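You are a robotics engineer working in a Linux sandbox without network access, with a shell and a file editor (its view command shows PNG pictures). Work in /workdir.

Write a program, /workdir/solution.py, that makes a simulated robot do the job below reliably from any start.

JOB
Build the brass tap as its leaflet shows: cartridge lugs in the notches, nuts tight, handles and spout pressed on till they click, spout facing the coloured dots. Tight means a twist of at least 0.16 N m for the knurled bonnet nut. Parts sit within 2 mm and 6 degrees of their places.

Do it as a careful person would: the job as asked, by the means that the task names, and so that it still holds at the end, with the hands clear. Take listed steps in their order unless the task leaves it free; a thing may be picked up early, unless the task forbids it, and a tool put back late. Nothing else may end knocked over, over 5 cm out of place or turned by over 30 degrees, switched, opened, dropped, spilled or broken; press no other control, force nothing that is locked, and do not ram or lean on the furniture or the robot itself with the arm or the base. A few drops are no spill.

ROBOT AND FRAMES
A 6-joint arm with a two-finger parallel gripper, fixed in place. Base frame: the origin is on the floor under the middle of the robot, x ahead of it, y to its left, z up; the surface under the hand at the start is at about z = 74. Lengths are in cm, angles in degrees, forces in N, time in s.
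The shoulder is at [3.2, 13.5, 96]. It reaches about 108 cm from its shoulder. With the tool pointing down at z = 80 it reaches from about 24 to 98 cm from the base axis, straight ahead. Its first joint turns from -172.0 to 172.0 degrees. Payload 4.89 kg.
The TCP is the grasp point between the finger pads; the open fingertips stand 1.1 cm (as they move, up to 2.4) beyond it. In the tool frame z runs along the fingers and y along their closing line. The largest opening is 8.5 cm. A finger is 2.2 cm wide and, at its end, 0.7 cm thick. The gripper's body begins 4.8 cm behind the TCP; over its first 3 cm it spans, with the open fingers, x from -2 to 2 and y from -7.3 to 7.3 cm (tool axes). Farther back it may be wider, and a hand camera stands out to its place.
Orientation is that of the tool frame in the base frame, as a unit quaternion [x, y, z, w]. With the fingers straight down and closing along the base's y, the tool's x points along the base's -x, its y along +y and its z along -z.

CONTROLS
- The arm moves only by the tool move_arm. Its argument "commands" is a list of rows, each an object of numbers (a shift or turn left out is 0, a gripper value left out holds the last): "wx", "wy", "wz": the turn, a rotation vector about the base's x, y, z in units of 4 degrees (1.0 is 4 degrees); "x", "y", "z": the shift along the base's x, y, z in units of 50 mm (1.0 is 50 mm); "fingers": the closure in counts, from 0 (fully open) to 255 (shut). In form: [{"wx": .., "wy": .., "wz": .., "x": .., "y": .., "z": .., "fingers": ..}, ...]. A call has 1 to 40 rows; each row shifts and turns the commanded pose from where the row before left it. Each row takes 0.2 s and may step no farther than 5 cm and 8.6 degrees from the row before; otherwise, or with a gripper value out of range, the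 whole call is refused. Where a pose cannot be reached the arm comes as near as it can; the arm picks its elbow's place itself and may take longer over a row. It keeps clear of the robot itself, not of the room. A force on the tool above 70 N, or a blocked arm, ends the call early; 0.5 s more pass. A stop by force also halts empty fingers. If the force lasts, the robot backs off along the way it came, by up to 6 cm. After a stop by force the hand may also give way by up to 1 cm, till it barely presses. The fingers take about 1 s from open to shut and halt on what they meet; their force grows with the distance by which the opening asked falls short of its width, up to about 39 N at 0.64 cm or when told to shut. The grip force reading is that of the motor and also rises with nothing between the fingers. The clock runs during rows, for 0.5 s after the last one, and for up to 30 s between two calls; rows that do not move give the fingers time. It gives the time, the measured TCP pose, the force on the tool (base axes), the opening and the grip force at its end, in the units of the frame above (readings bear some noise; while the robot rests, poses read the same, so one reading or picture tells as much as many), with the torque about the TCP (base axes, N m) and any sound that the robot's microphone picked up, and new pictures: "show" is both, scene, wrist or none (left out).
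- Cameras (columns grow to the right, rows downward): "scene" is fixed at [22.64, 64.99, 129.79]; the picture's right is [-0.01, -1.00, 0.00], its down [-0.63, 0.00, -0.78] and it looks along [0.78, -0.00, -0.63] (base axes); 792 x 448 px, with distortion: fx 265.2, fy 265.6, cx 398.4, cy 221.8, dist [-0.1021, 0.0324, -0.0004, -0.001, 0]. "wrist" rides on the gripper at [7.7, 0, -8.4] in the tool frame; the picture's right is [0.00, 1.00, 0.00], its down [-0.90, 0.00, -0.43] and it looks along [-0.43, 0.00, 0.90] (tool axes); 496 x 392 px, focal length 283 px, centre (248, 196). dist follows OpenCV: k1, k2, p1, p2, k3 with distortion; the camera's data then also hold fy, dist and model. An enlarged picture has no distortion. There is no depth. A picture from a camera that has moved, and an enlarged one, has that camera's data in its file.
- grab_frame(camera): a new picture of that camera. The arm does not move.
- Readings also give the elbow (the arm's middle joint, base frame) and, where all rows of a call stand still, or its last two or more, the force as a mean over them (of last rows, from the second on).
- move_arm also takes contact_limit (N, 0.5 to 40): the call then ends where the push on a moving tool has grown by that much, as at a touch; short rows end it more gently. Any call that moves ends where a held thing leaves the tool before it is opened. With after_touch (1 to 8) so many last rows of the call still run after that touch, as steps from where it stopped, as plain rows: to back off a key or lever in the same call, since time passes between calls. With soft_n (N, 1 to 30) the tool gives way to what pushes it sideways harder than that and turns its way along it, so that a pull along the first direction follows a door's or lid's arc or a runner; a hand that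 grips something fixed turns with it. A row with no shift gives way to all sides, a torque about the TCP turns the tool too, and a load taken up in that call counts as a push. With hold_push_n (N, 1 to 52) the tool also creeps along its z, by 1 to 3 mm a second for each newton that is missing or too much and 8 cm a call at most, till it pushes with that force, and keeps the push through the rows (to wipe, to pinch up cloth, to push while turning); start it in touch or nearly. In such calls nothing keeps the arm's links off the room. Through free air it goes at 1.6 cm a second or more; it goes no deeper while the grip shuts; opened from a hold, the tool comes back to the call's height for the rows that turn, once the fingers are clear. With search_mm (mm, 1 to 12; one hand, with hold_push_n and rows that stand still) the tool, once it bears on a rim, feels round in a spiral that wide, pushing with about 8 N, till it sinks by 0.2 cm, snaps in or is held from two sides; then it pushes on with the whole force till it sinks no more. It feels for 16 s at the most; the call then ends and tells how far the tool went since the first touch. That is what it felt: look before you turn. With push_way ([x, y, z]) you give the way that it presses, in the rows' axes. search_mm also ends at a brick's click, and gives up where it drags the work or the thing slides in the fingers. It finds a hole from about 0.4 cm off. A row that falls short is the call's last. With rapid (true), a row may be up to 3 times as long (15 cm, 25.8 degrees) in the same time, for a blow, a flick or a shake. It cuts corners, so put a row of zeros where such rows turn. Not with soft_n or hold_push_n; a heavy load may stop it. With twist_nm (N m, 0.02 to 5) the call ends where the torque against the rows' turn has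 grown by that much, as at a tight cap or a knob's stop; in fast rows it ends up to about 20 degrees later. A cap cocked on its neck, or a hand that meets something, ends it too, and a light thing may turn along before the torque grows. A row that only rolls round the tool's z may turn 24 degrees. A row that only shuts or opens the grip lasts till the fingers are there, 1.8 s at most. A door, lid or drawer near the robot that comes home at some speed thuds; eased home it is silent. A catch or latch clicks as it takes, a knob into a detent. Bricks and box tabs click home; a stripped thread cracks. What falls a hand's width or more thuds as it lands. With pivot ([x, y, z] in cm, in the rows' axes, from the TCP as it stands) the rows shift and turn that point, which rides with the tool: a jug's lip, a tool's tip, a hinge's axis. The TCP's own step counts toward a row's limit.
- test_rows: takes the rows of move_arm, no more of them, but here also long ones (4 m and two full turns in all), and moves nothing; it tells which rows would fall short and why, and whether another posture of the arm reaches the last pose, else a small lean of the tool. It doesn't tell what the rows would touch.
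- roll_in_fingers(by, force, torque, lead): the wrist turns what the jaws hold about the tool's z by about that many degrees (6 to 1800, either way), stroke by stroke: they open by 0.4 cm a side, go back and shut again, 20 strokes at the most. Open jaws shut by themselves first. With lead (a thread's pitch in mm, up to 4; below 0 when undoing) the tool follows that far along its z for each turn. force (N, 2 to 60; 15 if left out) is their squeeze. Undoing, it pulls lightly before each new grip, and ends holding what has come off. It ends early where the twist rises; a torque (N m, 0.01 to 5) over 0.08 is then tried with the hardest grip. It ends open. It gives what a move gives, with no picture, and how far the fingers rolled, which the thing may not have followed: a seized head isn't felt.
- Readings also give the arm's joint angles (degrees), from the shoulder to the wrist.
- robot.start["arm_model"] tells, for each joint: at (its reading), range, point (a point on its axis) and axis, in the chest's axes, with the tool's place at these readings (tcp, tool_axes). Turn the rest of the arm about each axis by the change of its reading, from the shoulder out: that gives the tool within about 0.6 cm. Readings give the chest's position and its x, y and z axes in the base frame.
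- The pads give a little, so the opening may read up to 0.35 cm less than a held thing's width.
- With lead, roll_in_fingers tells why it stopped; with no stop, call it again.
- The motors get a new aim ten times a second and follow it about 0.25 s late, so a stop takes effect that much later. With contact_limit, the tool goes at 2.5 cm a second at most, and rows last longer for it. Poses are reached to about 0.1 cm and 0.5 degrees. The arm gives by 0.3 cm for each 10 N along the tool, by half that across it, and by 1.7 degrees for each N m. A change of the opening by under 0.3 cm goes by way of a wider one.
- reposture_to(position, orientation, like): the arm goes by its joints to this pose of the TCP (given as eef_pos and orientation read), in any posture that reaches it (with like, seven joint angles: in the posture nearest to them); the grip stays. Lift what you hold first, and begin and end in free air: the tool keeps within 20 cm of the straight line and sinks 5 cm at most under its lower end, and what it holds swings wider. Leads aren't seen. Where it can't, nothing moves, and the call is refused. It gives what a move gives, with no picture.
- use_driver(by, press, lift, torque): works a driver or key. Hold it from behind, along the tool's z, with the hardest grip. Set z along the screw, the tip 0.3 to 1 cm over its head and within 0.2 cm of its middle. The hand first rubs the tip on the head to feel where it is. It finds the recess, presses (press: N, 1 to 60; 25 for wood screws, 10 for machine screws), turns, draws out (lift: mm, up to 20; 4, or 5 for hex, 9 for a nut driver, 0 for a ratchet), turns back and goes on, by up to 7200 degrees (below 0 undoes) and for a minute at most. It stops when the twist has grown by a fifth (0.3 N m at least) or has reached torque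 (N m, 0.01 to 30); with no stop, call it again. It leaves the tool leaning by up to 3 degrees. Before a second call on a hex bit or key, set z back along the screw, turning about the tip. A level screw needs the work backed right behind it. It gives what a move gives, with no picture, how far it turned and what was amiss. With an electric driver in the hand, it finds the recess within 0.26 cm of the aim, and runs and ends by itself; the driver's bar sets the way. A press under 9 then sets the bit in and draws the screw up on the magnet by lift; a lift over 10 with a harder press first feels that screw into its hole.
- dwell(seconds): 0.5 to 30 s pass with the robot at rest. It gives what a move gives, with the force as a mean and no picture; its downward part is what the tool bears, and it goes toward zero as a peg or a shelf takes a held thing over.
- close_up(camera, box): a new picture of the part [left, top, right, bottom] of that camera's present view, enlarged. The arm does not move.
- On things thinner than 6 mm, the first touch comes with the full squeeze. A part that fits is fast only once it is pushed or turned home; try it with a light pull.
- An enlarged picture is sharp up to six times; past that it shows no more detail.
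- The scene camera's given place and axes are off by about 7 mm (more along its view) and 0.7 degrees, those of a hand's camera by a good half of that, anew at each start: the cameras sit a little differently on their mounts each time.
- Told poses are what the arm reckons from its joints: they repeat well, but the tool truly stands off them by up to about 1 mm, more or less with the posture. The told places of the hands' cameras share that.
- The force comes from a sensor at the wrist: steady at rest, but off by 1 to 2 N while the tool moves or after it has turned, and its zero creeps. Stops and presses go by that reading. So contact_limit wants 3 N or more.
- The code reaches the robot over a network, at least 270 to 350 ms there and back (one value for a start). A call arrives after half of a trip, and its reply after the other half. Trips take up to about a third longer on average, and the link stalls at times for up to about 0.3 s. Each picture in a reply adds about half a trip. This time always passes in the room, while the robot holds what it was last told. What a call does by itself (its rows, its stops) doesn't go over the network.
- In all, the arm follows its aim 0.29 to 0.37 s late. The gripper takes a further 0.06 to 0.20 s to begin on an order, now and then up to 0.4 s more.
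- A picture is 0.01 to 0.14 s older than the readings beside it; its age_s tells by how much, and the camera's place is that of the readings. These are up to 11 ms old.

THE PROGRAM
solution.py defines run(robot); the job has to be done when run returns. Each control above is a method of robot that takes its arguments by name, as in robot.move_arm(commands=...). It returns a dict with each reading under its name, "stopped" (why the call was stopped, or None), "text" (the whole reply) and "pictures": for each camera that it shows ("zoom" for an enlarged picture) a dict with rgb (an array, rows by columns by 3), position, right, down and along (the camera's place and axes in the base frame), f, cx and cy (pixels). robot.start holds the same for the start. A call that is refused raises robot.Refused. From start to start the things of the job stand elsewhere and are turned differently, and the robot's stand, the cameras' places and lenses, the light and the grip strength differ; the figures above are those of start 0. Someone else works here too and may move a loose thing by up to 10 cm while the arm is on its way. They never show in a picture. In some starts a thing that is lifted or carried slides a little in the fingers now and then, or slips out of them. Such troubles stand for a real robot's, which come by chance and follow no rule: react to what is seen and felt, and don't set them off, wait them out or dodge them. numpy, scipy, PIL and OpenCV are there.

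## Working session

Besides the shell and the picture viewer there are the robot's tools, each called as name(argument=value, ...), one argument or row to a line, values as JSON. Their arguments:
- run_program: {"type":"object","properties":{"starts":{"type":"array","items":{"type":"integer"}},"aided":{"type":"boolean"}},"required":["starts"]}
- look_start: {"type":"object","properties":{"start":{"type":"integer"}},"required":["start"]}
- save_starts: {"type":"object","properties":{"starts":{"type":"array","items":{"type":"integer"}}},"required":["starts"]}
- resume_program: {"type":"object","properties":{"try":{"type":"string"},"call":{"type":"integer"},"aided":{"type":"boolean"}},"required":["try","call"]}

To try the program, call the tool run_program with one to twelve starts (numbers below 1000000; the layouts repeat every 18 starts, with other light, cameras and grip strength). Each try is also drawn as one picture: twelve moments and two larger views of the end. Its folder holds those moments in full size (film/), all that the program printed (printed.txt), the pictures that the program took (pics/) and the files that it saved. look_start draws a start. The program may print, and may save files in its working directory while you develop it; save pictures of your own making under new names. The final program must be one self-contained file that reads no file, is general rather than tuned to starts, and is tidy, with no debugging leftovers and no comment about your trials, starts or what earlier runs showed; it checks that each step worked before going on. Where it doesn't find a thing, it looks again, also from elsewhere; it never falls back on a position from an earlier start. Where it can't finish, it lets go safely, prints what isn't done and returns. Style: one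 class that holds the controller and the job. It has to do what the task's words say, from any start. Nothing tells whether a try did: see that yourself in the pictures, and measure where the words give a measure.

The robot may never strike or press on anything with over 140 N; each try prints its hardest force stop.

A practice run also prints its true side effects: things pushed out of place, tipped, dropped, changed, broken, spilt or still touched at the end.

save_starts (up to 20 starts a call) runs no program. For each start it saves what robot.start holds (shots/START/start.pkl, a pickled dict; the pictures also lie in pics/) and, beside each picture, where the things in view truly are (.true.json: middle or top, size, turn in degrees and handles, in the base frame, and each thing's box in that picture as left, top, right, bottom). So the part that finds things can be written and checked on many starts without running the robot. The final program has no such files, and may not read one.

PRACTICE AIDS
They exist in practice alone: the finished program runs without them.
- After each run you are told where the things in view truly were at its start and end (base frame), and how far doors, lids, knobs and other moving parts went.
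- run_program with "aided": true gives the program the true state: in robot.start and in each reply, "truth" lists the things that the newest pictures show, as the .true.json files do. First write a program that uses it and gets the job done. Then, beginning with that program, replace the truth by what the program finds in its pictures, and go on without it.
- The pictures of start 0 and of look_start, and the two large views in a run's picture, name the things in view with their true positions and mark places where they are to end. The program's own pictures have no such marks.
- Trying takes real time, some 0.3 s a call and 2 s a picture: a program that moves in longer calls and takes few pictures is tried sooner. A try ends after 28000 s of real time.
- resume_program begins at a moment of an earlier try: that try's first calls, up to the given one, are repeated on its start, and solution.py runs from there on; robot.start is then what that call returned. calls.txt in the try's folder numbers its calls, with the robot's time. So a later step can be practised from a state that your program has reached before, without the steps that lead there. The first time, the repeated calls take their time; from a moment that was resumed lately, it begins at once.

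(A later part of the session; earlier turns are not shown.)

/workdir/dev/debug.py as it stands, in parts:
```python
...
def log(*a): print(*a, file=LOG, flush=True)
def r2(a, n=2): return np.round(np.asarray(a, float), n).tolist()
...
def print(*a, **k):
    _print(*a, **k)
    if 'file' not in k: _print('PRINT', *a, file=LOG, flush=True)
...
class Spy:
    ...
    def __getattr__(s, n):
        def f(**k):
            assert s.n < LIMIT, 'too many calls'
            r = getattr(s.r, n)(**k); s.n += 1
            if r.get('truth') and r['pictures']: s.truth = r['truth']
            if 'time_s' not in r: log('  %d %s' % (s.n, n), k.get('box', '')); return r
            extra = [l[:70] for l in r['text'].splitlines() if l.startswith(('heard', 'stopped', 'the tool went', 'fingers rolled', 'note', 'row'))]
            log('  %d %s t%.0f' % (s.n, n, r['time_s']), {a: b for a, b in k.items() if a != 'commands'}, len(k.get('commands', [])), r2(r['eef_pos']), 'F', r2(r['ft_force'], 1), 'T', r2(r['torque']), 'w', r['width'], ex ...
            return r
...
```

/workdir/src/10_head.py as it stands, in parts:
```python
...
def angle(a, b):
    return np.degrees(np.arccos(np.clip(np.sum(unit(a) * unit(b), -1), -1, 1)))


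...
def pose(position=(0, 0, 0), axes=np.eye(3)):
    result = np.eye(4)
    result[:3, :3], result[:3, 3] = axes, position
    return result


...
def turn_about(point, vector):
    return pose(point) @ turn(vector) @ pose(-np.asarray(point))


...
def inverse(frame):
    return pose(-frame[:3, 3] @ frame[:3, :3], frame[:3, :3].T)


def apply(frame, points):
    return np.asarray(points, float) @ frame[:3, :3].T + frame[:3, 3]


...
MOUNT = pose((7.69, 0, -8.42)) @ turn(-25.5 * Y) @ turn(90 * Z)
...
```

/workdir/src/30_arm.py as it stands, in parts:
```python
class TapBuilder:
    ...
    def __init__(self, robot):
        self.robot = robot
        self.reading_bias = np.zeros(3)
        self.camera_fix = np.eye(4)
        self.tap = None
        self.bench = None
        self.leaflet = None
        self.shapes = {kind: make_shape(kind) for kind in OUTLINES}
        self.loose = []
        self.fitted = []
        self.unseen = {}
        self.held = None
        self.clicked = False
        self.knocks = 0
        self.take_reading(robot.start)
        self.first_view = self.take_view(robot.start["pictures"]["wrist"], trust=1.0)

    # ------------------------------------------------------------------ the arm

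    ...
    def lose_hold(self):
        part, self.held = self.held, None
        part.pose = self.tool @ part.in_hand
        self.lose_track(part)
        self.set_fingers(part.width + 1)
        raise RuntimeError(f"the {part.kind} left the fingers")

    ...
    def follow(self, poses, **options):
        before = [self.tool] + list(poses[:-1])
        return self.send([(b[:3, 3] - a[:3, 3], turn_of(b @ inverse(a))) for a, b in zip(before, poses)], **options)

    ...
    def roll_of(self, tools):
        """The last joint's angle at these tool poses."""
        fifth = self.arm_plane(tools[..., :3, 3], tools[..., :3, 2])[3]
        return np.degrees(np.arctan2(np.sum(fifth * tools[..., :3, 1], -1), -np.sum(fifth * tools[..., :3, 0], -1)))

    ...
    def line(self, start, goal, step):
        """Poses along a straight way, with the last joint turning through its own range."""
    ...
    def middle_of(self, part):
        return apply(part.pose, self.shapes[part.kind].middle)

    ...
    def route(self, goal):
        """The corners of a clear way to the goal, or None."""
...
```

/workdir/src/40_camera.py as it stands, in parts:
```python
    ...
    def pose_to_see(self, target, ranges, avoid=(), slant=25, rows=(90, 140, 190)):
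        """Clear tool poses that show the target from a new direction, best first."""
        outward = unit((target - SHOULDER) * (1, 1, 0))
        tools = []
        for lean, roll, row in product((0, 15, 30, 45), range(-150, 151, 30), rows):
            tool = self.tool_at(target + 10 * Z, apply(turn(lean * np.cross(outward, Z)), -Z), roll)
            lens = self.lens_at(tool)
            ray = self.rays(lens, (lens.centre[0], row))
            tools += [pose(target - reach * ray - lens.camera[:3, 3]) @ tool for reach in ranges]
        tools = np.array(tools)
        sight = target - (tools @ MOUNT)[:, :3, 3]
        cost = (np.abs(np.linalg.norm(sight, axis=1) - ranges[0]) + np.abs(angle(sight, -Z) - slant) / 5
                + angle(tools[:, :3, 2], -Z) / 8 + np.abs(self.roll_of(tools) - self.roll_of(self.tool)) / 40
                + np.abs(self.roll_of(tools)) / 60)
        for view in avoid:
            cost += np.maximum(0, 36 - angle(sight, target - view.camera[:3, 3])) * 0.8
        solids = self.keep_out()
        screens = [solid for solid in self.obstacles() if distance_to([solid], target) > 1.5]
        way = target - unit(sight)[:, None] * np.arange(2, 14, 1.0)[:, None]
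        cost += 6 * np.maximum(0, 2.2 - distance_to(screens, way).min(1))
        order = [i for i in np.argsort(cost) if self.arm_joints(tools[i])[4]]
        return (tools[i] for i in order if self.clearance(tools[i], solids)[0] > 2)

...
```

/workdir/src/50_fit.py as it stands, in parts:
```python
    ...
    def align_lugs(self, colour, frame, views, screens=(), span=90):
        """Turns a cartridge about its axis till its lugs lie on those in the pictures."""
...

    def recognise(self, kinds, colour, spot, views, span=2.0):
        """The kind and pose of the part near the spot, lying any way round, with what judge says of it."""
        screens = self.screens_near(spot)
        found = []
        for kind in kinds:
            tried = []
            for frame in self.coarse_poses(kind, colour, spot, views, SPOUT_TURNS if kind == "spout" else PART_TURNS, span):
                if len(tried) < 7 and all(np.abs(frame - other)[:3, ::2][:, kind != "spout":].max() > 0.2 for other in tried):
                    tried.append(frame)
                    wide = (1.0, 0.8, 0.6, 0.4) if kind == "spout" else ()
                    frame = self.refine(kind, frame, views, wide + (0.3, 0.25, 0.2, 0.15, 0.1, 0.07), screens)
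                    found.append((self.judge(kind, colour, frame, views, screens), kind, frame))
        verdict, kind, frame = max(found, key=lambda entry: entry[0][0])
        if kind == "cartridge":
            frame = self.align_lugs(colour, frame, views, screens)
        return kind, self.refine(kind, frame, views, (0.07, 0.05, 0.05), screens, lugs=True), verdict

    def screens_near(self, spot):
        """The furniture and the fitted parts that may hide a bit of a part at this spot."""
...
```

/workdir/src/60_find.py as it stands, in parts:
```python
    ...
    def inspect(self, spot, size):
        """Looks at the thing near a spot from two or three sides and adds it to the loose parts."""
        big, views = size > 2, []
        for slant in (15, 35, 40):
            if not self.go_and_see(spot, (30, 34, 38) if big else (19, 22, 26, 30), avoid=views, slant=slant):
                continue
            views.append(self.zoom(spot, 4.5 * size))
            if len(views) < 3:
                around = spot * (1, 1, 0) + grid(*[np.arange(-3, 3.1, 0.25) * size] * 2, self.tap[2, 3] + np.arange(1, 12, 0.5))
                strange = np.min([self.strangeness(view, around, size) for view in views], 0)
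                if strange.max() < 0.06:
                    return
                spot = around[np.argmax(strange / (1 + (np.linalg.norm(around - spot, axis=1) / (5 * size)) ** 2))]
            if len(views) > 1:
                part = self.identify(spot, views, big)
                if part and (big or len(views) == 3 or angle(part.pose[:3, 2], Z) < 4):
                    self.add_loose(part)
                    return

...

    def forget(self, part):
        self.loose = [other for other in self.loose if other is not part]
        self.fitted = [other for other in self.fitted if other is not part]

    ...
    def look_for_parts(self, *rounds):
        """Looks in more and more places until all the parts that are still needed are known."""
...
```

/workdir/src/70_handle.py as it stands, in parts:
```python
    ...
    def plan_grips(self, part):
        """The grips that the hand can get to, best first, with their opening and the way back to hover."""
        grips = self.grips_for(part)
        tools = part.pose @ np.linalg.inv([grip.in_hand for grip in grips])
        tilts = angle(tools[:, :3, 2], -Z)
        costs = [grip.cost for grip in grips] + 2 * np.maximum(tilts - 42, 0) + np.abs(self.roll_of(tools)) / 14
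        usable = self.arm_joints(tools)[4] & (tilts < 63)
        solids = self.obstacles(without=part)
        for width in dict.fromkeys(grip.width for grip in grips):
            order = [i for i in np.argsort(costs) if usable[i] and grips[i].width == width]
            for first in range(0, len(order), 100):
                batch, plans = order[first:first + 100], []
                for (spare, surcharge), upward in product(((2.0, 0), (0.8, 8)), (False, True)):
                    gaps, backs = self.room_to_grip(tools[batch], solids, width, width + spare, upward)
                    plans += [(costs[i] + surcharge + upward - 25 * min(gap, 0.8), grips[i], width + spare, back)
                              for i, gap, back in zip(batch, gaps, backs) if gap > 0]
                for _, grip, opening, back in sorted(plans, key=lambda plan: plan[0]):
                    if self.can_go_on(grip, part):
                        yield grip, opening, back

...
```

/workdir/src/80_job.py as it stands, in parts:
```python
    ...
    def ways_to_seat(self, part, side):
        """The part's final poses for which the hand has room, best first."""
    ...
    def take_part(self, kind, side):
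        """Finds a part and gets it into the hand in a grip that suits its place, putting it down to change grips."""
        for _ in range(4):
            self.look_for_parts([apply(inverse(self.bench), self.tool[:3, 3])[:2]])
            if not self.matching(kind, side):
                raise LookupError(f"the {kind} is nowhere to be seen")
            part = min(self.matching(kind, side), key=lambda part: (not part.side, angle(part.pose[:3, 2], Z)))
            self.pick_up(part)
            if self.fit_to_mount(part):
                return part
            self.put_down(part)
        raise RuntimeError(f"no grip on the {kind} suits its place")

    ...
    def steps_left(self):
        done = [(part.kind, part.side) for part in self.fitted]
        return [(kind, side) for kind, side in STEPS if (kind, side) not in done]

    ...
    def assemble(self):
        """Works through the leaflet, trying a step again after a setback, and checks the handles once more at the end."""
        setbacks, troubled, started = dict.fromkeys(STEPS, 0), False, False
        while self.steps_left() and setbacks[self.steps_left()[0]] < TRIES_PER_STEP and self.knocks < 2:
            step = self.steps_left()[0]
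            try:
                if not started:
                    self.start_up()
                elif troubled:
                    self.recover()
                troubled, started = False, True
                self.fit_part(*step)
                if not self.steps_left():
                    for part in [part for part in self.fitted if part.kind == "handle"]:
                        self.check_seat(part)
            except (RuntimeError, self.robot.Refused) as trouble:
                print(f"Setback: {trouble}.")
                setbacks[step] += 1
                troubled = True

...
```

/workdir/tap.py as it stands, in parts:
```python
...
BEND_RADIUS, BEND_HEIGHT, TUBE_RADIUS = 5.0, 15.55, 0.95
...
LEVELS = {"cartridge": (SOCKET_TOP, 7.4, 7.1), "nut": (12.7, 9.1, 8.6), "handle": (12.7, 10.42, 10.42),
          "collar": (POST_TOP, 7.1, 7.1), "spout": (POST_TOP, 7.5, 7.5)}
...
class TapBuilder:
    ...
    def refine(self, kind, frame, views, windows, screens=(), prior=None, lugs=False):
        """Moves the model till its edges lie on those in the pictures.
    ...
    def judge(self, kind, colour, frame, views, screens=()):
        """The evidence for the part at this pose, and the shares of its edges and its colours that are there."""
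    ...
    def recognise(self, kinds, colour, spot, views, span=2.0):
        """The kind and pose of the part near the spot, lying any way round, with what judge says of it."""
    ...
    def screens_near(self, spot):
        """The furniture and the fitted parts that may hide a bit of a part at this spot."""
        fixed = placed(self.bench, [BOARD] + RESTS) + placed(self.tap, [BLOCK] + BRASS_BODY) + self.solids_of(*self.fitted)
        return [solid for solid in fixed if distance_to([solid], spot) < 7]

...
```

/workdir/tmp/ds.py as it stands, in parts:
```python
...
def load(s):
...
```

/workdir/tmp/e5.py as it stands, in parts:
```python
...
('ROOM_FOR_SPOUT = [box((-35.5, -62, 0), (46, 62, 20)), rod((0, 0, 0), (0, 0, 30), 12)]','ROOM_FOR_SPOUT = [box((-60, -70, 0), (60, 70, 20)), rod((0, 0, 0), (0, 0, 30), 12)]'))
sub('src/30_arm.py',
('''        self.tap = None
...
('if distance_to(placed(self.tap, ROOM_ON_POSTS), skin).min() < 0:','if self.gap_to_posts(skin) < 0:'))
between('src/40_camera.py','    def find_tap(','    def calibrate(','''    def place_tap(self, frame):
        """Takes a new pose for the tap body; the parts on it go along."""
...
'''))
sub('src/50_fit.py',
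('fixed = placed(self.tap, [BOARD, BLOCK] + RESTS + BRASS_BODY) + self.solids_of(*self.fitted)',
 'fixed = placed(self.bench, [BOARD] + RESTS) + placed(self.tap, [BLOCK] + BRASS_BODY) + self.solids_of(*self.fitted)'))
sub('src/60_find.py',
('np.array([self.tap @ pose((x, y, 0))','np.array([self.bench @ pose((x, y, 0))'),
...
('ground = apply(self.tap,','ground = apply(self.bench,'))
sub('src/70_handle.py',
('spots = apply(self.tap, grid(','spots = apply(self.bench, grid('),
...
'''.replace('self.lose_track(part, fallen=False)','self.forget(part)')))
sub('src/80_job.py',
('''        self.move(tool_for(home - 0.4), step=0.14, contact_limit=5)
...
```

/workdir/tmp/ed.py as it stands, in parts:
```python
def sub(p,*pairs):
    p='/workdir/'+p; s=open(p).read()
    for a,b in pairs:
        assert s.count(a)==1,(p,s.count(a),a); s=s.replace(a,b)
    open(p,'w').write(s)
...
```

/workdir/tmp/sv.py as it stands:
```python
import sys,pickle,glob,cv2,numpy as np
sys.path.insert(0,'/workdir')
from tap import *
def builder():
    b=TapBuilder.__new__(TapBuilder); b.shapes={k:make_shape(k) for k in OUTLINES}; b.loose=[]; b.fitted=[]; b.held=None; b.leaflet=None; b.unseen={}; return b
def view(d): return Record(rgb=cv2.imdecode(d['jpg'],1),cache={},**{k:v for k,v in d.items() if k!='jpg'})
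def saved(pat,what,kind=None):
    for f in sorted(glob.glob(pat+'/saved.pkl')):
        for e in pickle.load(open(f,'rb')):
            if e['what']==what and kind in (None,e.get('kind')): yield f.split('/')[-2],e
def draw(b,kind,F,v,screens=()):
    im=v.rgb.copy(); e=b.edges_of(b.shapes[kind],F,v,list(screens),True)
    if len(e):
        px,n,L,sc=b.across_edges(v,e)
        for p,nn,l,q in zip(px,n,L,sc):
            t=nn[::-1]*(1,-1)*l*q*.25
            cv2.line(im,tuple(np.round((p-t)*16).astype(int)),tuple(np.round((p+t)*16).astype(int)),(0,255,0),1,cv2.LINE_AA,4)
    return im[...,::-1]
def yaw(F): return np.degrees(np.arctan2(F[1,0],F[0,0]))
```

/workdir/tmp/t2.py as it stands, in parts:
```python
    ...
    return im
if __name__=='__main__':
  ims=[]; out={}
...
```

```bash
cd /workdir && python3 tmp/sum.py 026 | cut -c1-400; grep -n -A8 "^PICK_UP spout" runs/026_start17/log.txt | head -12 | cut -c1-200; grep "^IDENT.*spout" runs/026_start17/log.txt runs/024_start17/log.txt | head -14;  grep -A12 "^PICK_UP nut" runs/026_start6/log.txt | sed -n 14,40p | cut -c1-200 | grep "roll_in\|contact"; grep -A22 "nut isn't fast" runs/026_start6/log.txt >/dev/null; grep "roll_in\|'contact_limit': 8" runs/026_start6/log.txt | cut -c1-260; ls runs/026_start17/pics | tail -5; grep -c . runs/026_start17/calls.txt; tail -3 runs/026_start17/calls.txt | cut -c1-200
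```

```text
026_start17 834 calls; seat worst 0.11 cm 0.7 deg edge 0.86: sur |cartr |cartb s |nutr <the nut isn't fast.> |nutr s |nutb put |handr |handb |collm |spoum <the spout is no longer where it was seen.> |spoum sur sur <the spout is no longer where it was seen.> |spoum sur sur <the spout is no longer where it was seen.> |spoum sur sur <the spout is no longer where it was seen.> |spoum sur sur <the spou
026_start6 400 calls; seat worst 0.09 cm 0.8 deg edge 0.87: sur |cartr s |cartb |nutr <the nut isn't fast.> |nutr s |nutb |handr |handb |collm s |spoum <test: spout back.> POP@312 put |spoum s yaw0.5 <The tap is built.>
431:PICK_UP spout
432-  319 move_arm t1033 {} 1 [43.35, 44.52, 92.57] F [-0.8, -2.1, -2.2] T [0.35, -0.06, -0.01] w 8.5 
433-  320 move_arm t1036 {} 10 [71.04, 25.47, 92.58] F [-1.2, -1.3, -1.6] T [0.25, 0.0, -0.07] w 8.5 
434-  321 move_arm t1038 {} 3 [70.99, 25.57, 84.51] F [-1.2, -2.1, -1.5] T [0.33, -0.02, -0.13] w 8.5 
435-  322 move_arm t1040 {} 1 [70.99, 25.57, 84.52] F [-1.3, -2.0, -1.6] T [0.34, -0.01, -0.12] w 6.51 
436-  323 close_up [100, 5, 405, 246]
437-PRINT Setback: the spout is no longer where it was seen.
438-RECOVER
439-  324 move_arm t1042 {} 3 [71.02, 25.56, 87.05] F [-1.3, -1.6, -1.6] T [0.29, -0.01, -0.13] w 6.51 
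--
495:PICK_UP spout
496-  372 move_arm t1118 {} 11 [70.76, 25.69, 86.25] F [-1.0, -1.6, -1.8] T [0.31, 0.03, -0.08] w 8.5 
runs/026_start17/log.txt:IDENT [2.2, -32.4, 2.0] 2 ('spout', None, 87.1)
runs/026_start17/log.txt:IDENT [1.7, -33.1, 2.0] 2 ('spout', None, 86.7)
runs/026_start17/log.txt:IDENT [0.3, -33.1, 3.0] 2 ('spout', None, 86.9)
runs/026_start17/log.txt:IDENT [1.8, -33.1, 1.5] 2 ('spout', None, 86.3)
runs/026_start17/log.txt:IDENT [1.0, -32.8, 3.5] 2 ('spout', None, 87.0)
runs/026_start17/log.txt:IDENT [1.6, -33.1, 2.0] 2 ('spout', None, 86.8)
runs/026_start17/log.txt:IDENT [1.1, -32.7, 2.5] 2 ('spout', None, 87.5)
runs/026_start17/log.txt:IDENT [2.0, -32.4, 1.0] 2 ('spout', None, 86.4)
runs/026_start17/log.txt:IDENT [1.5, -32.7, 1.5] 2 ('spout', None, 85.7)
runs/026_start17/log.txt:IDENT [1.7, -32.7, 1.5] 2 ('spout', None, 86.2)
runs/024_start17/log.txt:IDENT [0.9, -33.1, 2.0] 2 ('spout', None, 85.9)
runs/024_start17/log.txt:IDENT [1.9, -32.3, 2.0] 2 ('spout', None, 89.8)
  169 move_arm t422 {'contact_limit': 6} 11 [61.9, 19.03, 85.16] F [0.3, -0.5, -1.0] T [0.06, 0.03, 0.01] w 5.59 
  171 move_arm t426 {'contact_limit': 8} 13 [61.88, 18.99, 85.15] F [-0.7, -0.8, -0.1] T [0.0, 0.05, 0.01] w 3.55 ['stopped in row 5: the force on the tool changed by as much as was aske']
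  172 roll_in_fingers t495 {'by': -720, 'force': 20, 'torque': 0.5, 'lead': -1.5} 0 [61.91, 19.01, 85.54] F [0.1, -0.1, -0.2] T [0.01, 0.0, -0.02] w 5.32 ['fingers rolled: -720.0']
  174 move_arm t499 {'contact_limit': 8} 13 [61.91, 19.01, 85.55] F [-0.9, 0.1, -0.1] T [-0.07, -0.04, 0.0] w 3.49 ['stopped in row 5: the force on the tool changed by as much as was aske']
  175 roll_in_fingers t558 {'by': -720, 'force': 20, 'torque': 0.5, 'lead': -1.5} 0 [61.94, 18.98, 85.79] F [-0.1, 0.9, -0.2] T [-0.13, -0.01, 0.0] w 5.2 ['fingers rolled: -533.0', 'stopped: the twist
  203 move_arm t704 {'contact_limit': 6} 11 [70.77, 21.7, 77.66] F [-0.2, 0.5, -0.3] T [-0.07, -0.05, 0.01] w 5.68 
  132 roll_in_fingers t340 {'by': 1440, 'force': 20, 'torque': 0.25, 'lead': 1.5} 0 [61.88, 18.95, 85.38] F [1.2, 1.6, 1.3] T [-0.28, 0.2, -0.01] w 5.2 ['fingers rolled: 1050.0']
  133 roll_in_fingers t364 {'by': 1440, 'force': 20, 'torque': 0.25, 'lead': 1.5} 0 [61.88, 18.96, 85.42] F [-0.5, 0.7, 0.5] T [-0.11, -0.08, -0.01] w 5.2 ['fingers rolled: 18.0', 'stopped: the twist at the wrist rose to the torque asked for']
  171 move_arm t426 {'contact_limit': 8} 13 [61.88, 18.99, 85.15] F [-0.7, -0.8, -0.1] T [0.0, 0.05, 0.01] w 3.55 ['stopped in row 5: the force on the tool changed by as much as was aske']
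  172 roll_in_fingers t495 {'by': -720, 'force': 20, 'torque': 0.5, 'lead': -1.5} 0 [61.91, 19.01, 85.54] F [0.1, -0.1, -0.2] T [0.01, 0.0, -0.02] w 5.32 ['fingers rolled: -720.0']
  174 move_arm t499 {'contact_limit': 8} 13 [61.91, 19.01, 85.55] F [-0.9, 0.1, -0.1] T [-0.07, -0.04, 0.0] w 3.49 ['stopped in row 5: the force on the tool changed by as much as was aske']
  175 roll_in_fingers t558 {'by': -720, 'force': 20, 'torque': 0.5, 'lead': -1.5} 0 [61.94, 18.98, 85.79] F [-0.1, 0.9, -0.2] T [-0.13, -0.01, 0.0] w 5.2 ['fingers rolled: -533.0', 'stopped: the twist at the wrist rose to the torque asked for']
  177 move_arm t564 {'contact_limit': 8} 13 [61.93, 19.02, 86.93] F [0.1, -0.7, -0.9] T [0.1, 0.02, 0.0] w 3.6 
  189 roll_in_fingers t659 {'by': 1440, 'force': 20, 'torque': 0.25, 'lead': 1.5} 0 [61.93, 18.98, 85.49] F [1.7, 1.8, 0.8] T [-0.28, 0.25, -0.03] w 5.41 ['fingers rolled: 1050.0']
  190 roll_in_fingers t683 {'by': 1440, 'force': 20, 'torque': 0.25, 'lead': 1.5} 0 [61.94, 18.99, 85.53] F [0.4, 0.1, -1.0] T [0.02, 0.06, -0.01] w 5.41 ['fingers rolled: 8.0', 'stopped: the twist at the wrist rose to the torque asked for']
  215 roll_in_fingers t796 {'by': 1440, 'force': 20, 'torque': 0.25, 'lead': 1.5} 0 [61.9, 3.97, 85.28] F [0.6, 0.0, 1.2] T [-0.08, 0.09, 0.0] w 5.36 ['fingers rolled: 1060.0']
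  216 roll_in_fingers t821 {'by': 1440, 'force': 20, 'torque': 0.25, 'lead': 1.5} 0 [61.91, 3.99, 85.3] F [-0.3, -0.8, 0.1] T [0.07, -0.03, 0.02] w 5.32 ['fingers rolled: 28.0', 'stopped: the twist at the wrist rose to the torque asked for']
879_zoom.png
881_zoom.json
881_zoom.png
885_zoom.json
885_zoom.png
834
832 1849.5 s move_arm
833 1851.1 s move_arm
834 1855.7 s move_arm
```

```bash
cd /workdir && cat >> tmp/sv.py <<'EOF'
import json,re,os
def run_views(run):
    """call number -> view (uncalibrated: set v.camera=v.told@fix)"""
    d='/workdir/runs/'+run; out={}; w=8.5; calls={'close_up':[],'grab_frame':[]}
    for l in open(d+'/log.txt'):
        m=re.match(r'  (\d+) (\w+)',l)
        if m:
            x=re.search(r' w ([\d.]+)',l)
            if x: w=float(x[1])
            if m[2] in calls: calls[m[2]].append((int(m[1]),w))
    for name,pat in (('close_up','*_zoom.png'),('grab_frame','*_wrist.png')):
        fs=sorted(glob.glob(d+'/pics/'+pat),key=lambda f:int(os.path.basename(f).split('_')[0]))[-len(calls[name]):]
        for (n,w),f in zip(calls[name],fs): out[n]=(f,w)
    return out
def load_view(entry,fix):
    f,w=entry; j=json.load(open(f[:-3]+'json'))
    told=pose(j['position'],Rotation.from_matrix(np.stack([j['right'],j['down'],j['along']],1)).as_matrix())
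    return Record(rgb=cv2.imread(f)[...,::-1].copy(),told=told,camera=told@fix,f=j['f'],tool=told@inverse(MOUNT),centre=np.array([j['cx'],j['cy']])-.5,width=w,cache={})
def state(run,n):
    b=builder(); st=pickle.load(open('/workdir/runs/%s/states.pkl'%run,'rb')); k=max(x for x in st if x<=n); b.__dict__.update(pickle.loads(st[k])); b.__dict__.setdefault('bench',b.tap); return b
EOF
cat runs/026_start17/pics/885_zoom.json | tr -d ' \n' | cut -c1-400; echo; grep -B8 "^IDENT.*spout" runs/026_start17/log.txt | grep "close_up\|IDENT" | head -9; grep -A6 "^PICK_UP spout" runs/026_start17/log.txt | grep close_up | head -4
```

```text
{"position":[70.62,25.99,95.82],"right":[0.7577,0.6527,0.0054],"down":[0.6285,-0.7274,-0.2755],"along":[-0.1759,0.2121,-0.9613],"f":455.9,"cx":243.2,"cy":303.1,"age_s":0.029}

  37 close_up [25, 0, 472, 353]
  39 close_up [32, 21, 462, 361]
IDENT [2.2, -32.4, 2.0] 2 ('spout', None, 87.1)
  367 close_up [26, 0, 470, 351]
  369 close_up [32, 20, 462, 359]
IDENT [1.7, -33.1, 2.0] 2 ('spout', None, 86.7)
  417 close_up [26, 0, 472, 352]
  419 close_up [33, 20, 463, 360]
IDENT [0.3, -33.1, 3.0] 2 ('spout', None, 86.9)
  323 close_up [100, 5, 405, 246]
  375 close_up [98, 8, 404, 250]
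  427 close_up [98, 4, 405, 247]
  487 close_up [97, 7, 405, 250]
```

```bash
cd /workdir && cat > tmp/c6.py <<'EOF'
from sv import *
run='026_start17'; V=run_views(run); b=state(run,320); fix=b.camera_fix
sp=[p for p in b.loose if p.kind=='spout'][0]; sh=b.shapes['spout']; T=inverse(b.tap)
def desc(F): 
    G=T@F; return 'foot %s mid %s axis_el %.1f plane_el %.1f'%(np.round(G[:3,3],2),np.round(apply(G,sh.middle),2),np.degrees(np.arcsin(G[2,2])),np.degrees(np.arcsin(G[2,0])))
vs=[load_view(V[n],fix) for n in (37,39)]; v=load_view(V[323],fix); sc=b.screens_near(sp.pose[:3,3])
print('seen',desc(sp.pose),np.round(b.judge('spout',None,sp.pose,vs,sc),2))
prior=(sp.pose,sh.middle,np.eye(4),(0.3,0.3,0.02,0.3,0.3,2))
F=b.refine('spout',sp.pose,[v],(0.25,0.15,0.1,0.07,0.05),sc,prior); print('last',desc(F),np.round(b.judge('spout',None,F,[v],sc),2),np.abs(F-sp.pose).max())
G=b.refine('spout',sp.pose,vs+[v],(.5,.4,0.25,0.15,0.1,0.07,0.05),sc); print('all ',desc(G),np.round(b.judge('spout',None,G,vs+[v],sc),2))
G2=sp.pose
for i in range(4): G2=b.refine('spout',G2,vs,(.3,0.2,0.15,0.1,0.07,0.05),sc); print('more',desc(G2),np.round(b.judge('spout',None,G2,vs,sc),2))
print('sight angle',angle(*[apply(sp.pose,sh.middle)-x.camera[:3,3] for x in vs]))
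cv2.imwrite('tmp/m.jpg',np.hstack([draw(b,'spout',sp.pose,x) for x in vs]+[draw(b,'spout',F,v)]))
EOF
export OMP_NUM_THREADS=1 OPENBLAS_NUM_THREADS=1; python3 tmp/c6.py
```

```text
seen foot [  7.07 -16.34   2.32] mid [  1.24 -32.59   3.15] axis_el 2.9 plane_el 0.1 [162.46   0.71   0.58]
last foot [  7.01 -16.46   2.33] mid [  1.18 -32.71   3.15] axis_el 2.9 plane_el 0.1 [26.53  0.44  0.61] 0.12501373334497146
all  foot [  7.02 -16.3    2.57] mid [  1.22 -32.58   3.26] axis_el 2.5 plane_el 0.2 [183.89   0.63   0.58]
more foot [  7.1  -16.34   2.47] mid [  1.25 -32.59   3.23] axis_el 2.8 plane_el 0.5 [159.4    0.7    0.57]
more foot [  7.1  -16.34   2.47] mid [  1.25 -32.59   3.23] axis_el 2.8 plane_el 0.5 [159.44   0.7    0.57]
more foot [  7.1  -16.33   2.47] mid [  1.25 -32.59   3.23] axis_el 2.8 plane_el 0.5 [159.47   0.7    0.57]
more foot [  7.1  -16.34   2.47] mid [  1.25 -32.59   3.23] axis_el 2.8 plane_el 0.5 [159.51   0.7    0.57]
sight angle 42.00421862202185
```

View /workdir/tmp/m.jpg

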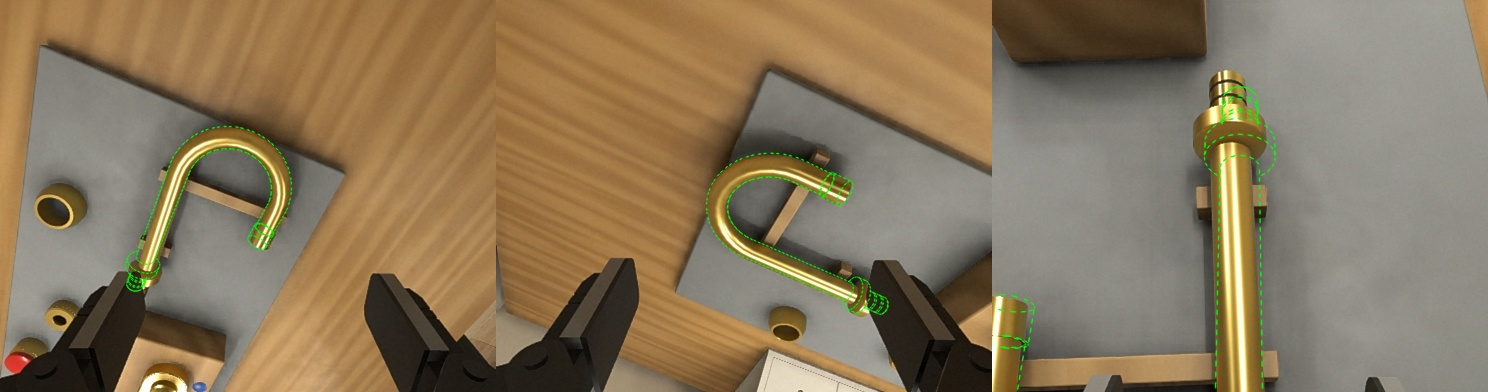

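```bash
cd /workdir && cat > tmp/c7.py <<'EOF'
from sv import *
import time
def cases():
    for d in sorted(glob.glob('runs/02[3456]_*')):
        run=d.split('/')[-1]; V=run_views(run); last=[]; k=0
        for l in open(d+'/log.txt'):
            if l.startswith('INSPECT'): last=[]
            m=re.match(r'  (\d+) close_up',l)
            if m: last.append(int(m[1]))
            if l.startswith('IDENT') and "'spout'" in l and k<2:
                k+=1; b=state(run,9999 if run[:3]!='025' else 100); b.loose=[]; b.fitted=[]
                yield run,b,[load_view(V[n],b.camera_fix) for n in last],apply(b.tap,eval(l[6:l.index(']')+1]))
def desc(b,F):
    G=inverse(b.tap)@F; return 'foot z%.2f el %.1f %.1f'%(G[2,3],np.degrees(np.arcsin(G[2,2])),np.degrees(np.arcsin(G[2,0])))
if __name__=='__main__':
  for run,b,vs,spot in cases():
    t=time.time(); k,F,v=b.recognise(['spout'],None,spot,vs,5.0); sc=b.screens_near(spot); s=desc(b,F)+' %s t%.0f'%(np.round(v,2),time.time()-t); t=time.time()
    best=(b.judge('spout',None,F,vs,sc),F)
    for rnd in range(2):
        F=best[1]
        for pivot,ax,a in product(((0,0,0),(-5,0,20)),(X,Y),(-3,3)):
            G=b.refine('spout',F@turn_about(pivot,a*ax),vs,(.35,.25,.15,.1,.07),sc); vv=b.judge('spout',None,G,vs,sc)
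            if vv[0]>best[0][0]: best=(vv,G)
        s+=' | '+desc(b,best[1])+' %s'%np.round(best[0],2)
    print(run[2:].ljust(10),s,'t%.0f'%(time.time()-t))
EOF
export OMP_NUM_THREADS=1 OPENBLAS_NUM_THREADS=1; python3 tmp/c7.py
```

```text
3_start0   foot z3.17 el 0.3 0.6 [182.38   0.85   0.52] t2 | foot z3.17 el 0.3 0.6 [182.57   0.85   0.52] | foot z3.17 el 0.3 0.6 [182.57   0.85   0.52] t1
3_start11  foot z3.19 el 0.1 -0.2 [243.62   0.94   0.75] t2 | foot z3.20 el 0.2 -0.3 [243.65   0.94   0.75] | foot z3.20 el 0.2 -0.3 [243.65   0.94   0.75] t1
3_start12  foot z3.16 el 0.0 -0.1 [182.71   0.76   0.62] t2 | foot z3.16 el 0.0 -0.1 [182.7    0.76   0.62] | foot z3.16 el 0.0 -0.1 [182.7    0.76   0.62] t1
3_start5   foot z3.19 el -0.1 -0.2 [188.45   0.81   0.6 ] t2 | foot z3.19 el -0.1 -0.2 [188.8    0.81   0.6 ] | foot z3.19 el -0.1 -0.2 [188.8    0.81   0.6 ] t1
3_start7   foot z3.08 el 0.6 0.1 [191.22   0.84   0.59] t2 | foot z3.08 el 0.6 0.1 [191.26   0.83   0.6 ] | foot z3.08 el 0.6 0.1 [191.26   0.83   0.6 ] t1
4_start14  foot z3.01 el 1.3 0.6 [179.01   0.87   0.48] t2 | foot z3.01 el 1.3 0.6 [179.59   0.87   0.48] | foot z3.01 el 1.3 0.6 [179.59   0.87   0.48] t1
4_start16  foot z3.24 el -0.1 0.2 [171.08   0.8    0.52] t3 | foot z3.24 el -0.1 0.2 [170.77   0.8    0.52] | foot z3.24 el -0.1 0.2 [170.77   0.8    0.52] t1
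4_start17  foot z2.26 el 3.6 0.4 [152.49   0.69   0.56] t3 | foot z2.23 el 2.7 -2.2 [170.62   0.73   0.6 ] | foot z3.17 el 0.1 -0.2 [192.11   0.8    0.63] t1
4_start17  foot z3.10 el 0.1 -0.7 [214.49   0.88   0.72] t2 | foot z3.10 el 0.1 -0.7 [215.39   0.88   0.72] | foot z3.10 el 0.1 -0.7 [215.39   0.88   0.72] t1
4_start6   foot z3.08 el 0.7 0.2 [202.75   0.85   0.64] t3 | foot z3.08 el 0.7 0.2 [202.4    0.85   0.64] | foot z3.08 el 0.7 0.2 [202.4    0.85   0.64] t1
4_start9   foot z3.18 el 0.3 -0.2 [199.16   0.85   0.61] t2 | foot z3.18 el 0.3 -0.2 [200.82   0.85   0.62] | foot z3.18 el 0.3 -0.2 [200.82   0.85   0.62] t1
5_start17  foot z2.10 el 4.1 0.5 [154.06   0.7    0.55] t2 | foot z2.04 el 3.4 -2.2 [176.18   0.75   0.61] | foot z3.17 el 0.1 -0.2 [200.4    0.82   0.65] t1
5_start6   foot z3.11 el 0.5 -0.3 [203.14   0.85   0.63] t2 | foot z3.11 el 0.5 -0.3 [203.41   0.85   0.63] | foot z3.11 el 0.5 -0.3 [203.41   0.85   0.63] t1
6_start17  foot z2.19 el 3.9 0.2 [145.43   0.68   0.53] t2 | foot z2.27 el 2.6 -1.9 [161.24   0.71   0.58] | foot z3.21 el 0.1 -0.0 [182.17   0.78   0.61] t1
6_start17  foot z2.28 el 3.5 0.6 [150.61   0.69   0.54] t2 | foot z2.42 el 2.1 -1.4 [160.56   0.71   0.58] | foot z3.18 el 0.0 0.1 [179.16   0.77   0.6 ] t1
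6_start6   foot z3.13 el 0.4 0.2 [200.39   0.84   0.64] t2 | foot z3.13 el 0.4 0.2 [200.74   0.84   0.64] | foot z3.13 el 0.4 0.2 [200.74   0.84   0.64] t1
6_start6   foot z2.83 el -2.0 1.7 [215.92   0.91   0.67] t2 | foot z2.83 el -2.0 1.7 [214.92   0.91   0.67] | foot z2.83 el -2.0 1.7 [214.92   0.91   0.67] t1
```

```bash
cd /workdir && cat > tmp/e6.py <<'EOF'
from ed import *
sub('src/50_fit.py',
('''        if kind == "cartridge":
            frame = self.align_lugs(colour, frame, views, screens)
        return''','''        if kind == "cartridge":
            frame = self.align_lugs(colour, frame, views, screens)
        if kind == "spout":
            verdict, frame = self.settle_spout(verdict, frame, views, screens)
        return'''),
('''    def recognise(self''','''    def settle_spout(self, verdict, frame, views, screens):
        """Nudges either end of the fitted spout for as long as that helps, since one may have caught on a shadow."""
        for _ in range(4):
            start, before = frame, verdict[0]
            for end, axis, spin in product(((0, 0, 0), (-BEND_RADIUS, 0, 20)), (X, Y), (-3, 3)):
                nudged = self.refine("spout", start @ turn_about(end, spin * axis), views, (0.35, 0.25, 0.15, 0.1, 0.07), screens)
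                verdict, frame = max((verdict, frame), (self.judge("spout", None, nudged, views, screens), nudged),
                                     key=lambda entry: entry[0][0])
            if verdict[0] < before + 2:
                break
        return verdict, frame

    def recognise(self'''))
sub('src/30_arm.py',
('''        self.knocks = 0
''','''        self.knocks = 0
        self.doubt = 0
        self.dice = np.random.default_rng(0)
        self.last_spot = (0, 0)
'''))
sub('src/40_camera.py',
('''                + np.abs(self.roll_of(tools)) / 60)
''','''                + np.abs(self.roll_of(tools)) / 60 + self.dice.uniform(0, 3 * min(self.doubt, 4), len(tools)))
'''))
sub('src/60_find.py',
('if part and (big or len(views) == 3 or angle(part.pose[:3, 2], Z) < 4):','if part and (len(views) == 3 or self.doubt < 2 and (big or angle(part.pose[:3, 2], Z) < 4)):'),
('''    def forget(self, part):
''','''    def forget(self, part):
        self.last_spot = apply(inverse(self.bench), self.middle_of(part))[:2]
'''))
sub('src/70_handle.py',
('''        usable = self.arm''','''        costs += self.dice.uniform(0, 10 * max(self.doubt - 1, 0), len(grips))
        usable = self.arm'''))
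sub('src/80_job.py',
('self.look_for_parts([apply(inverse(self.bench), self.tool[:3, 3])[:2]])','self.look_for_parts([self.last_spot])'),
('''            step = self.steps_left()[0]
''','''            step = self.steps_left()[0]
            self.doubt = setbacks[step]
'''))
sub('tmp/sv.py',('b.unseen={};','b.unseen={}; b.doubt=0; b.dice=np.random.default_rng(0);'))
EOF
cd tmp && python3 e6.py && cd .. && cat > dev/drops.py <<'EOF'

LIMIT = 1700
class Test(Dev):
    """Practice only: opens the hand once per step, somewhere on the carry, to exercise the search for a fallen part."""
    once = set()
    def fit_part(s, *step): s.step = step; super().fit_part(*step)
    def lower_onto_tap(s, part, side):
        if s.step not in s.once:
            s.once.add(s.step)
            rng = np.random.default_rng(int(s.first_view.rgb.sum()) + len(s.once))
            share = rng.choice([0, 0.3, 0.6, 0.85, 1.0])
            seat = s.ways_to_seat(part, side)[0]; meets, _, home = LEVELS[part.kind]
            way = s.route(pose((meets + 2.5 - home) * Z) @ seat @ inverse(part.in_hand))
            poses = sum([s.line(a, b, 2.0) for a, b in zip([s.tool] + way, way)], [])
            n = int(round(share * len(poses)))
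            if n: s.follow(poses[:n])
            log('PRINT drop', share, r2(apply(inverse(s.tap), (s.tool @ part.in_hand)[:3, 3]), 0))
            s.lose_hold()
        super().lower_onto_tap(part, side)
EOF
./build.sh dev/debug.py dev/drops.py
```

```text
(no output)
```

run_program(
  starts=[17,2,9],
  aided=true,
)

```text
start 17: the program ran to its end; ended at 1857 s after 934 calls; force stops 0; side effects: tap cold handle was dropped, not set down; tap nut1 was dropped, not set down; tap collar was dropped, not set down; picture: runs/027_start17/film.png
truly, at the start (base frame, cm): red valve cartridge middle [36.3, 83.2, 76.8], turned -123.0 degrees; blue valve cartridge middle [44.2, 65.8, 78.0], turned -76.0 degrees; spout collar middle [70.6, 40.4, 76.2], turned -144.0 degrees; knurled bonnet nut middle [58.7, 48.9, 76.0], turned 134.0 degrees; red tap handle middle [55.3, 56.6, 76.7], turned 31.0 degrees; knurled bonnet nut middle [30.4, 86.3, 75.4], turned -178.0 degrees; blue tap handle middle [23.8, 75.6, 76.7], turned 136.0 degrees; brass spout middle [63.0, 27.0, 77.3], turned 146.0 degrees; tap body middle [42.7, 44.8, 79.7], turned -45.0 degrees
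truly, at the end (base frame, cm): spout collar middle [42.7, 44.9, 82.1], turned 166.0 degrees; knurled bonnet nut middle [37.4, 50.1, 83.4], turned 146.0 degrees; red tap handle middle [37.4, 50.2, 86.0], turned 40.0 degrees; knurled bonnet nut middle [48.0, 39.5, 83.4], turned -91.0 degrees; blue tap handle middle [48.0, 39.6, 86.0], turned 92.0 degrees; brass spout middle [62.9, 27.3, 77.3], turned 139.0 degrees; tap body middle [42.7, 44.8, 79.7], turned -45.0 degrees
Setback: the cartridge left the fingers.
Setback: the cartridge left the fingers.
Setback: the nut left the fingers.
Setback: the nut left the fingers.
Setback: the nut left the fingers.
Setback: the nut is no longer where it was seen.
Setback: the nut left the fingers.
Setback: the nut left the fingers.
Setback: the handle left the fingers.
Setback: the handle left the fingers.
Setback: the collar left the fingers.
Setback: the collar left the fingers.
Setback: the spout left the fingers.
Stopped: the tap body is nowhere to be seen.
Not done: middle spout

start 2: the program ran to its end; ended at 2381 s after 1193 calls; force stops 0; side effects: tap cold handle on the floor; picture: runs/027_start2/film.png
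truly, at the start (base frame, cm): red valve cartridge middle [69.6, 36.3, 78.0], turned 140.0 degrees; blue valve cartridge middle [90.1, 37.4, 76.8], turned 168.0 degrees; spout collar middle [90.1, -19.5, 75.6], turned 164.0 degrees; knurled bonnet nut middle [76.7, 7.7, 76.0], turned 171.0 degrees; red tap handle middle [84.6, 26.2, 76.7], turned -56.0 degrees; knurled bonnet nut middle [85.3, 47.1, 76.0], turned 57.0 degrees; blue tap handle middle [65.0, 29.1, 76.7], turned -40.0 degrees; brass spout middle [68.7, -15.5, 77.3], turned 100.0 degrees; tap body middle [66.9, 11.5, 79.7], turned -90.0 degrees; grey parts board middle [72.9, 11.5, 75.2], turned -90.0 degrees
truly, at the end (base frame, cm): knurled bonnet nut middle [66.9, 19.0, 83.4], turned -162.0 degrees; red tap handle middle [66.9, 19.0, 86.0], turned -51.0 degrees; knurled bonnet nut middle [66.9, 4.0, 83.4], turned -101.0 degrees; brass spout middle [68.7, -15.5, 77.3], turned 97.0 degrees; tap body middle [66.9, 11.5, 79.7], turned -90.0 degrees
Setback: the cartridge left the fingers.
Setback: the cartridge left the fingers.
Setback: there is no clear way to the cartridge.
Setback: the nut is no longer where it was seen.
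Setback: the nut left the fingers.
Setback: there is no clear way to the nut.
Setback: the nut left the fingers.
Setback: the handle left the fingers.
Setback: the handle left the fingers.
Setback: there is no clear way to the handle.
Setback: there is no clear way to the handle.
Setback: there is no clear way to the handle.
Setback: there is no clear way to the handle.
Setback: there is no clear way to the handle.
Stopped: the handle is nowhere to be seen.
Not done: blue handle, middle collar, middle spout

start 9: the program ran to its end; ended at 1548 s after 747 calls; force stops 0; side effects: none; picture: runs/027_start9/film.png
truly, at the start (base frame, cm): red valve cartridge middle [82.4, 21.5, 78.0], turned 76.0 degrees; blue valve cartridge middle [60.2, 31.3, 78.0], turned -74.0 degrees; spout collar middle [83.9, -22.3, 76.2], turned 48.0 degrees; knurled bonnet nut middle [84.7, 26.7, 76.0], turned -65.0 degrees; red tap handle middle [68.2, 27.6, 76.7], turned 31.0 degrees; knurled bonnet nut middle [60.2, 41.2, 76.0], turned -59.0 degrees; blue tap handle middle [82.7, 12.4, 76.7], turned -33.0 degrees; brass spout middle [68.7, -20.4, 77.3], turned 99.0 degrees; tap body middle [66.9, 6.5, 79.7], turned -90.0 degrees
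truly, at the end (base frame, cm): spout collar middle [67.0, 6.5, 82.1], turned 154.0 degrees; knurled bonnet nut middle [66.9, 14.0, 83.4], turned -47.0 degrees; red tap handle middle [66.9, 14.0, 86.0], turned 25.0 degrees; knurled bonnet nut middle [66.9, -1.0, 83.4], turned -106.0 degrees; blue tap handle middle [66.9, -1.0, 86.0], turned -27.0 degrees; brass spout middle [69.2, -20.0, 77.3], turned 101.0 degrees; tap body middle [66.9, 6.5, 79.7], turned -90.0 degrees
Setback: the cartridge left the fingers.
Setback: the cartridge left the fingers.
Setback: the nut left the fingers.
Setback: the nut left the fingers.
Setback: the handle left the fingers.
Setback: the handle left the fingers.
Setback: the collar left the fingers.
Setback: there is no clear way to the collar.
Setback: the spout left the fingers.
Stopped: the tap body is nowhere to be seen.
Not done: middle spout
```

```bash
cd /workdir; python3 tmp/sum.py 027 | sed 's/the //g; s/left fingers\./left/g' | cut -c1-1500; grep -A8 "drop.*" runs/027_start9/log.txt | tail -12 | cut -c1-160; tail -22 runs/027_start9/log.txt | cut -c1-140
```

```text
027_start17 934 calls; seat worst 0.10 cm 1.1 deg edge 0.87: sur |cartr <drop 0.0 [23.0, 32.0, 8.0]> THUD@80 <cartridge left> |cartr sur |cartb <drop 1.0 [0.0, -7.0, 12.0]> <cartridge left> |cartb loo sur put |nutr <nut left> |nutr <nut left> |nutr sur <drop 0.3 [9.0, -4.0, 11.0]> THUD@348 <nut left> |nutr sur |nutb <nut is no longer where it was seen.> |nutb sur put <nut left> |nutb sur <drop 0.3 [-1.0, 25.0, 15.0]> THUD@528 <nut left> |nutb sur |handr <drop 0.0 [17.0, -1.0, 8.0]> <handle left> |handr sur |handb <drop 0.3 [7.0, 27.0, 15.0]> THUD@670 <handle left> |handb sur |collm <drop 0.6 [7.0, -9.0, 16.0]> THUD@739 <collar left> |collm sur put put <collar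 left> |collm sur |spoum <drop 0.0 [6.0, -16.0, 10.0]> <spout left> <Stopped: tap body is nowhere to be seen.> <Not done: middle spout>
027_start2 1193 calls; seat worst 0.10 cm 0.4 deg edge 0.82: sur |cartr <drop 1.0 [0.0, 8.0, 12.0]> THUD@81 <cartridge left> |cartr loo sur sur put |cartb put <drop 0.3 [-1.0, 21.0, 15.0]> THUD@232 <cartridge left> |cartb <there is no clear way to cartridge.> |cartb sur put |nutr put <nut is no longer where it was seen.> |nutr sur <drop 0.85 [-0.0, 11.0, 14.0]> <nut left> |nutr loo |nutb <there is no clear way to nut.> |nutb sur <drop 1.0 [0.0, -7.0, 15.0]> <nut left> |nutb loo |handr <drop 1.0 [-0.0, 7.0, 15.0]> <handle left> |handr loo s |handb <drop 0.85 [-0.0, -2.0, 15.0]> <handle left> THUD@660 |handb loo sur sur sur sur loo <there is no clear way to handle.> |handb sur id? id? sur sur sur loo <there is no clear way to handle.> |handb sur sur sur sur loo <there is no clear way to handle.> |handb sur sur sur sur loo <there is no clear way to handle.> |handb sur sur sur sur loo <there is no clear way to handle.> |handb sur sur sur sur loo <Stopped: handle is nowhere to be seen.> <Not done: blue handle, middle collar, middle spout>
027_start9 747 calls; seat worst 0.09 cm 1.9 deg edge 0.86: sur |cartr <drop 1.0 [0.0, 7.0, 12.0]> <cartridge left> |cartr loo s |cartb <drop 0.0 [-7.0, 25.0, 8.0]> <cartridge left> |cartb sur |nutr <drop 0.3 [12.0, 16.0, 11.0]> THUD@216 <nut left> |nutr sur |nutb <drop 0.0 [-6.0, 35.0, 8.0]> <nut left> |nutb sur |handr <drop 0.0 [1.0, 21.0, 8.0]> <handle left> |handr sur |handb <drop 0.85 [3.0, -5.0, 14.0]> <handle left> |handb loo sur put put |collm <drop 0.85 [1.0, -2.0, 16.0]> <collar left> |collm loo <there is no clear way to collar.> |collm sur sur put put |spoum <drop 0.3 [6.0, -16.0, 23.0]> <spout left>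 <Stopped: tap body is nowhere to be seen.> <Not done: middle spout>
  561 move_arm t1216 {} 6 [55.71, 5.37, 109.0] F [0.2, -0.2, -0.7] T [0.03, 0.08, -0.05] w 8.53 
  562 grab_frame 
--
PRINT drop 0.3 [6.0, -16.0, 23.0]
  731 move_arm t1524 {} 1 [73.38, -21.09, 98.54] F [0.4, 0.0, 0.0] T [0.01, 0.02, 0.04] w 2.92 
PRINT Setback: the spout left the fingers.
RECOVER
  732 move_arm t1526 {} 3 [73.38, -21.11, 101.08] F [0.4, -0.3, 0.1] T [0.02, 0.03, 0.03] w 2.92 
  733 move_arm t1527 {} 1 [73.41, -21.1, 101.48] F [0.2, 0.0, -0.1] T [0.01, -0.02, 0.01] w 2.92 
  734 move_arm t1529 {} 1 [73.41, -21.1, 101.5] F [0.2, -0.1, -0.4] T [0.05, -0.02, 0.02] w 8.53 
  735 move_arm t1531 {} 3 [73.41, -21.11, 109.0] F [0.5, 0.1, -0.4] T [0.05, 0.05, 0.06] w 8.53 
  736 move_arm t1535 {} 13 [55.71, 5.36, 109.05] F [-1.6, 1.6, 0.3] T [-0.31, -0.08, -0.12] w 8.53 
  733 move_arm t1527 {} 1 [73.41, -21.1, 101.48] F [0.2, 0.0, -0.1] T [0.01, -0.02, 0.01] w 2.92 
  734 move_arm t1529 {} 1 [73.41, -21.1, 101.5] F [0.2, -0.1, -0.4] T [0.05, -0.02, 0.02] w 8.53 
  735 move_arm t1531 {} 3 [73.41, -21.11, 109.0] F [0.5, 0.1, -0.4] T [0.05, 0.05, 0.06] w 8.53 
  736 move_arm t1535 {} 13 [55.71, 5.36, 109.05] F [-1.6, 1.6, 0.3] T [-0.31, -0.08, -0.12] w 8.53 
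  737 grab_frame 
CALIBRATE
  738 move_arm t1536 {} 1 [55.73, 5.35, 109.05] F [-1.6, 1.3, -0.2] T [-0.24, -0.09, -0.11] w 8.53 
  739 move_arm t1538 {} 1 [55.63, 5.5, 108.96] F [-1.3, 1.1, 0.4] T [-0.25, -0.05, -0.11] w 8.53 
  740 grab_frame 
CALIBRATE
  741 move_arm t1539 {} 1 [55.62, 5.5, 108.95] F [-1.4, 1.3, 0.7] T [-0.27, -0.06, -0.11] w 8.53 
  742 move_arm t1541 {} 1 [55.66, 5.41, 108.97] F [-1.8, 1.2, 0.4] T [-0.25, -0.13, -0.09] w 8.53 
  743 grab_frame 
CALIBRATE
PRINT Stopped: the tap body is nowhere to be seen.
LEAVE
  744 move_arm t1543 {} 3 [55.63, 5.44, 111.52] F [-1.7, 1.4, -0.1] T [-0.29, -0.1, -0.1] w 8.53 
  745 move_arm t1544 {} 1 [55.72, 5.48, 111.93] F [-1.6, 1.0, 0.3] T [-0.23, -0.09, -0.11] w 8.53 
  746 move_arm t1545 {} 1 [55.72, 5.48, 111.93] F [-1.6, 1.5, 0.0] T [-0.29, -0.09, -0.11] w 8.53 
  747 move_arm t1548 {} 7 [54.9, 28.55, 110.04] F [-2.4, 1.7, 0.6] T [-0.35, -0.16, -0.15] w 8.53 
PRINT Not done: middle spout
cpu 100.243307375
```

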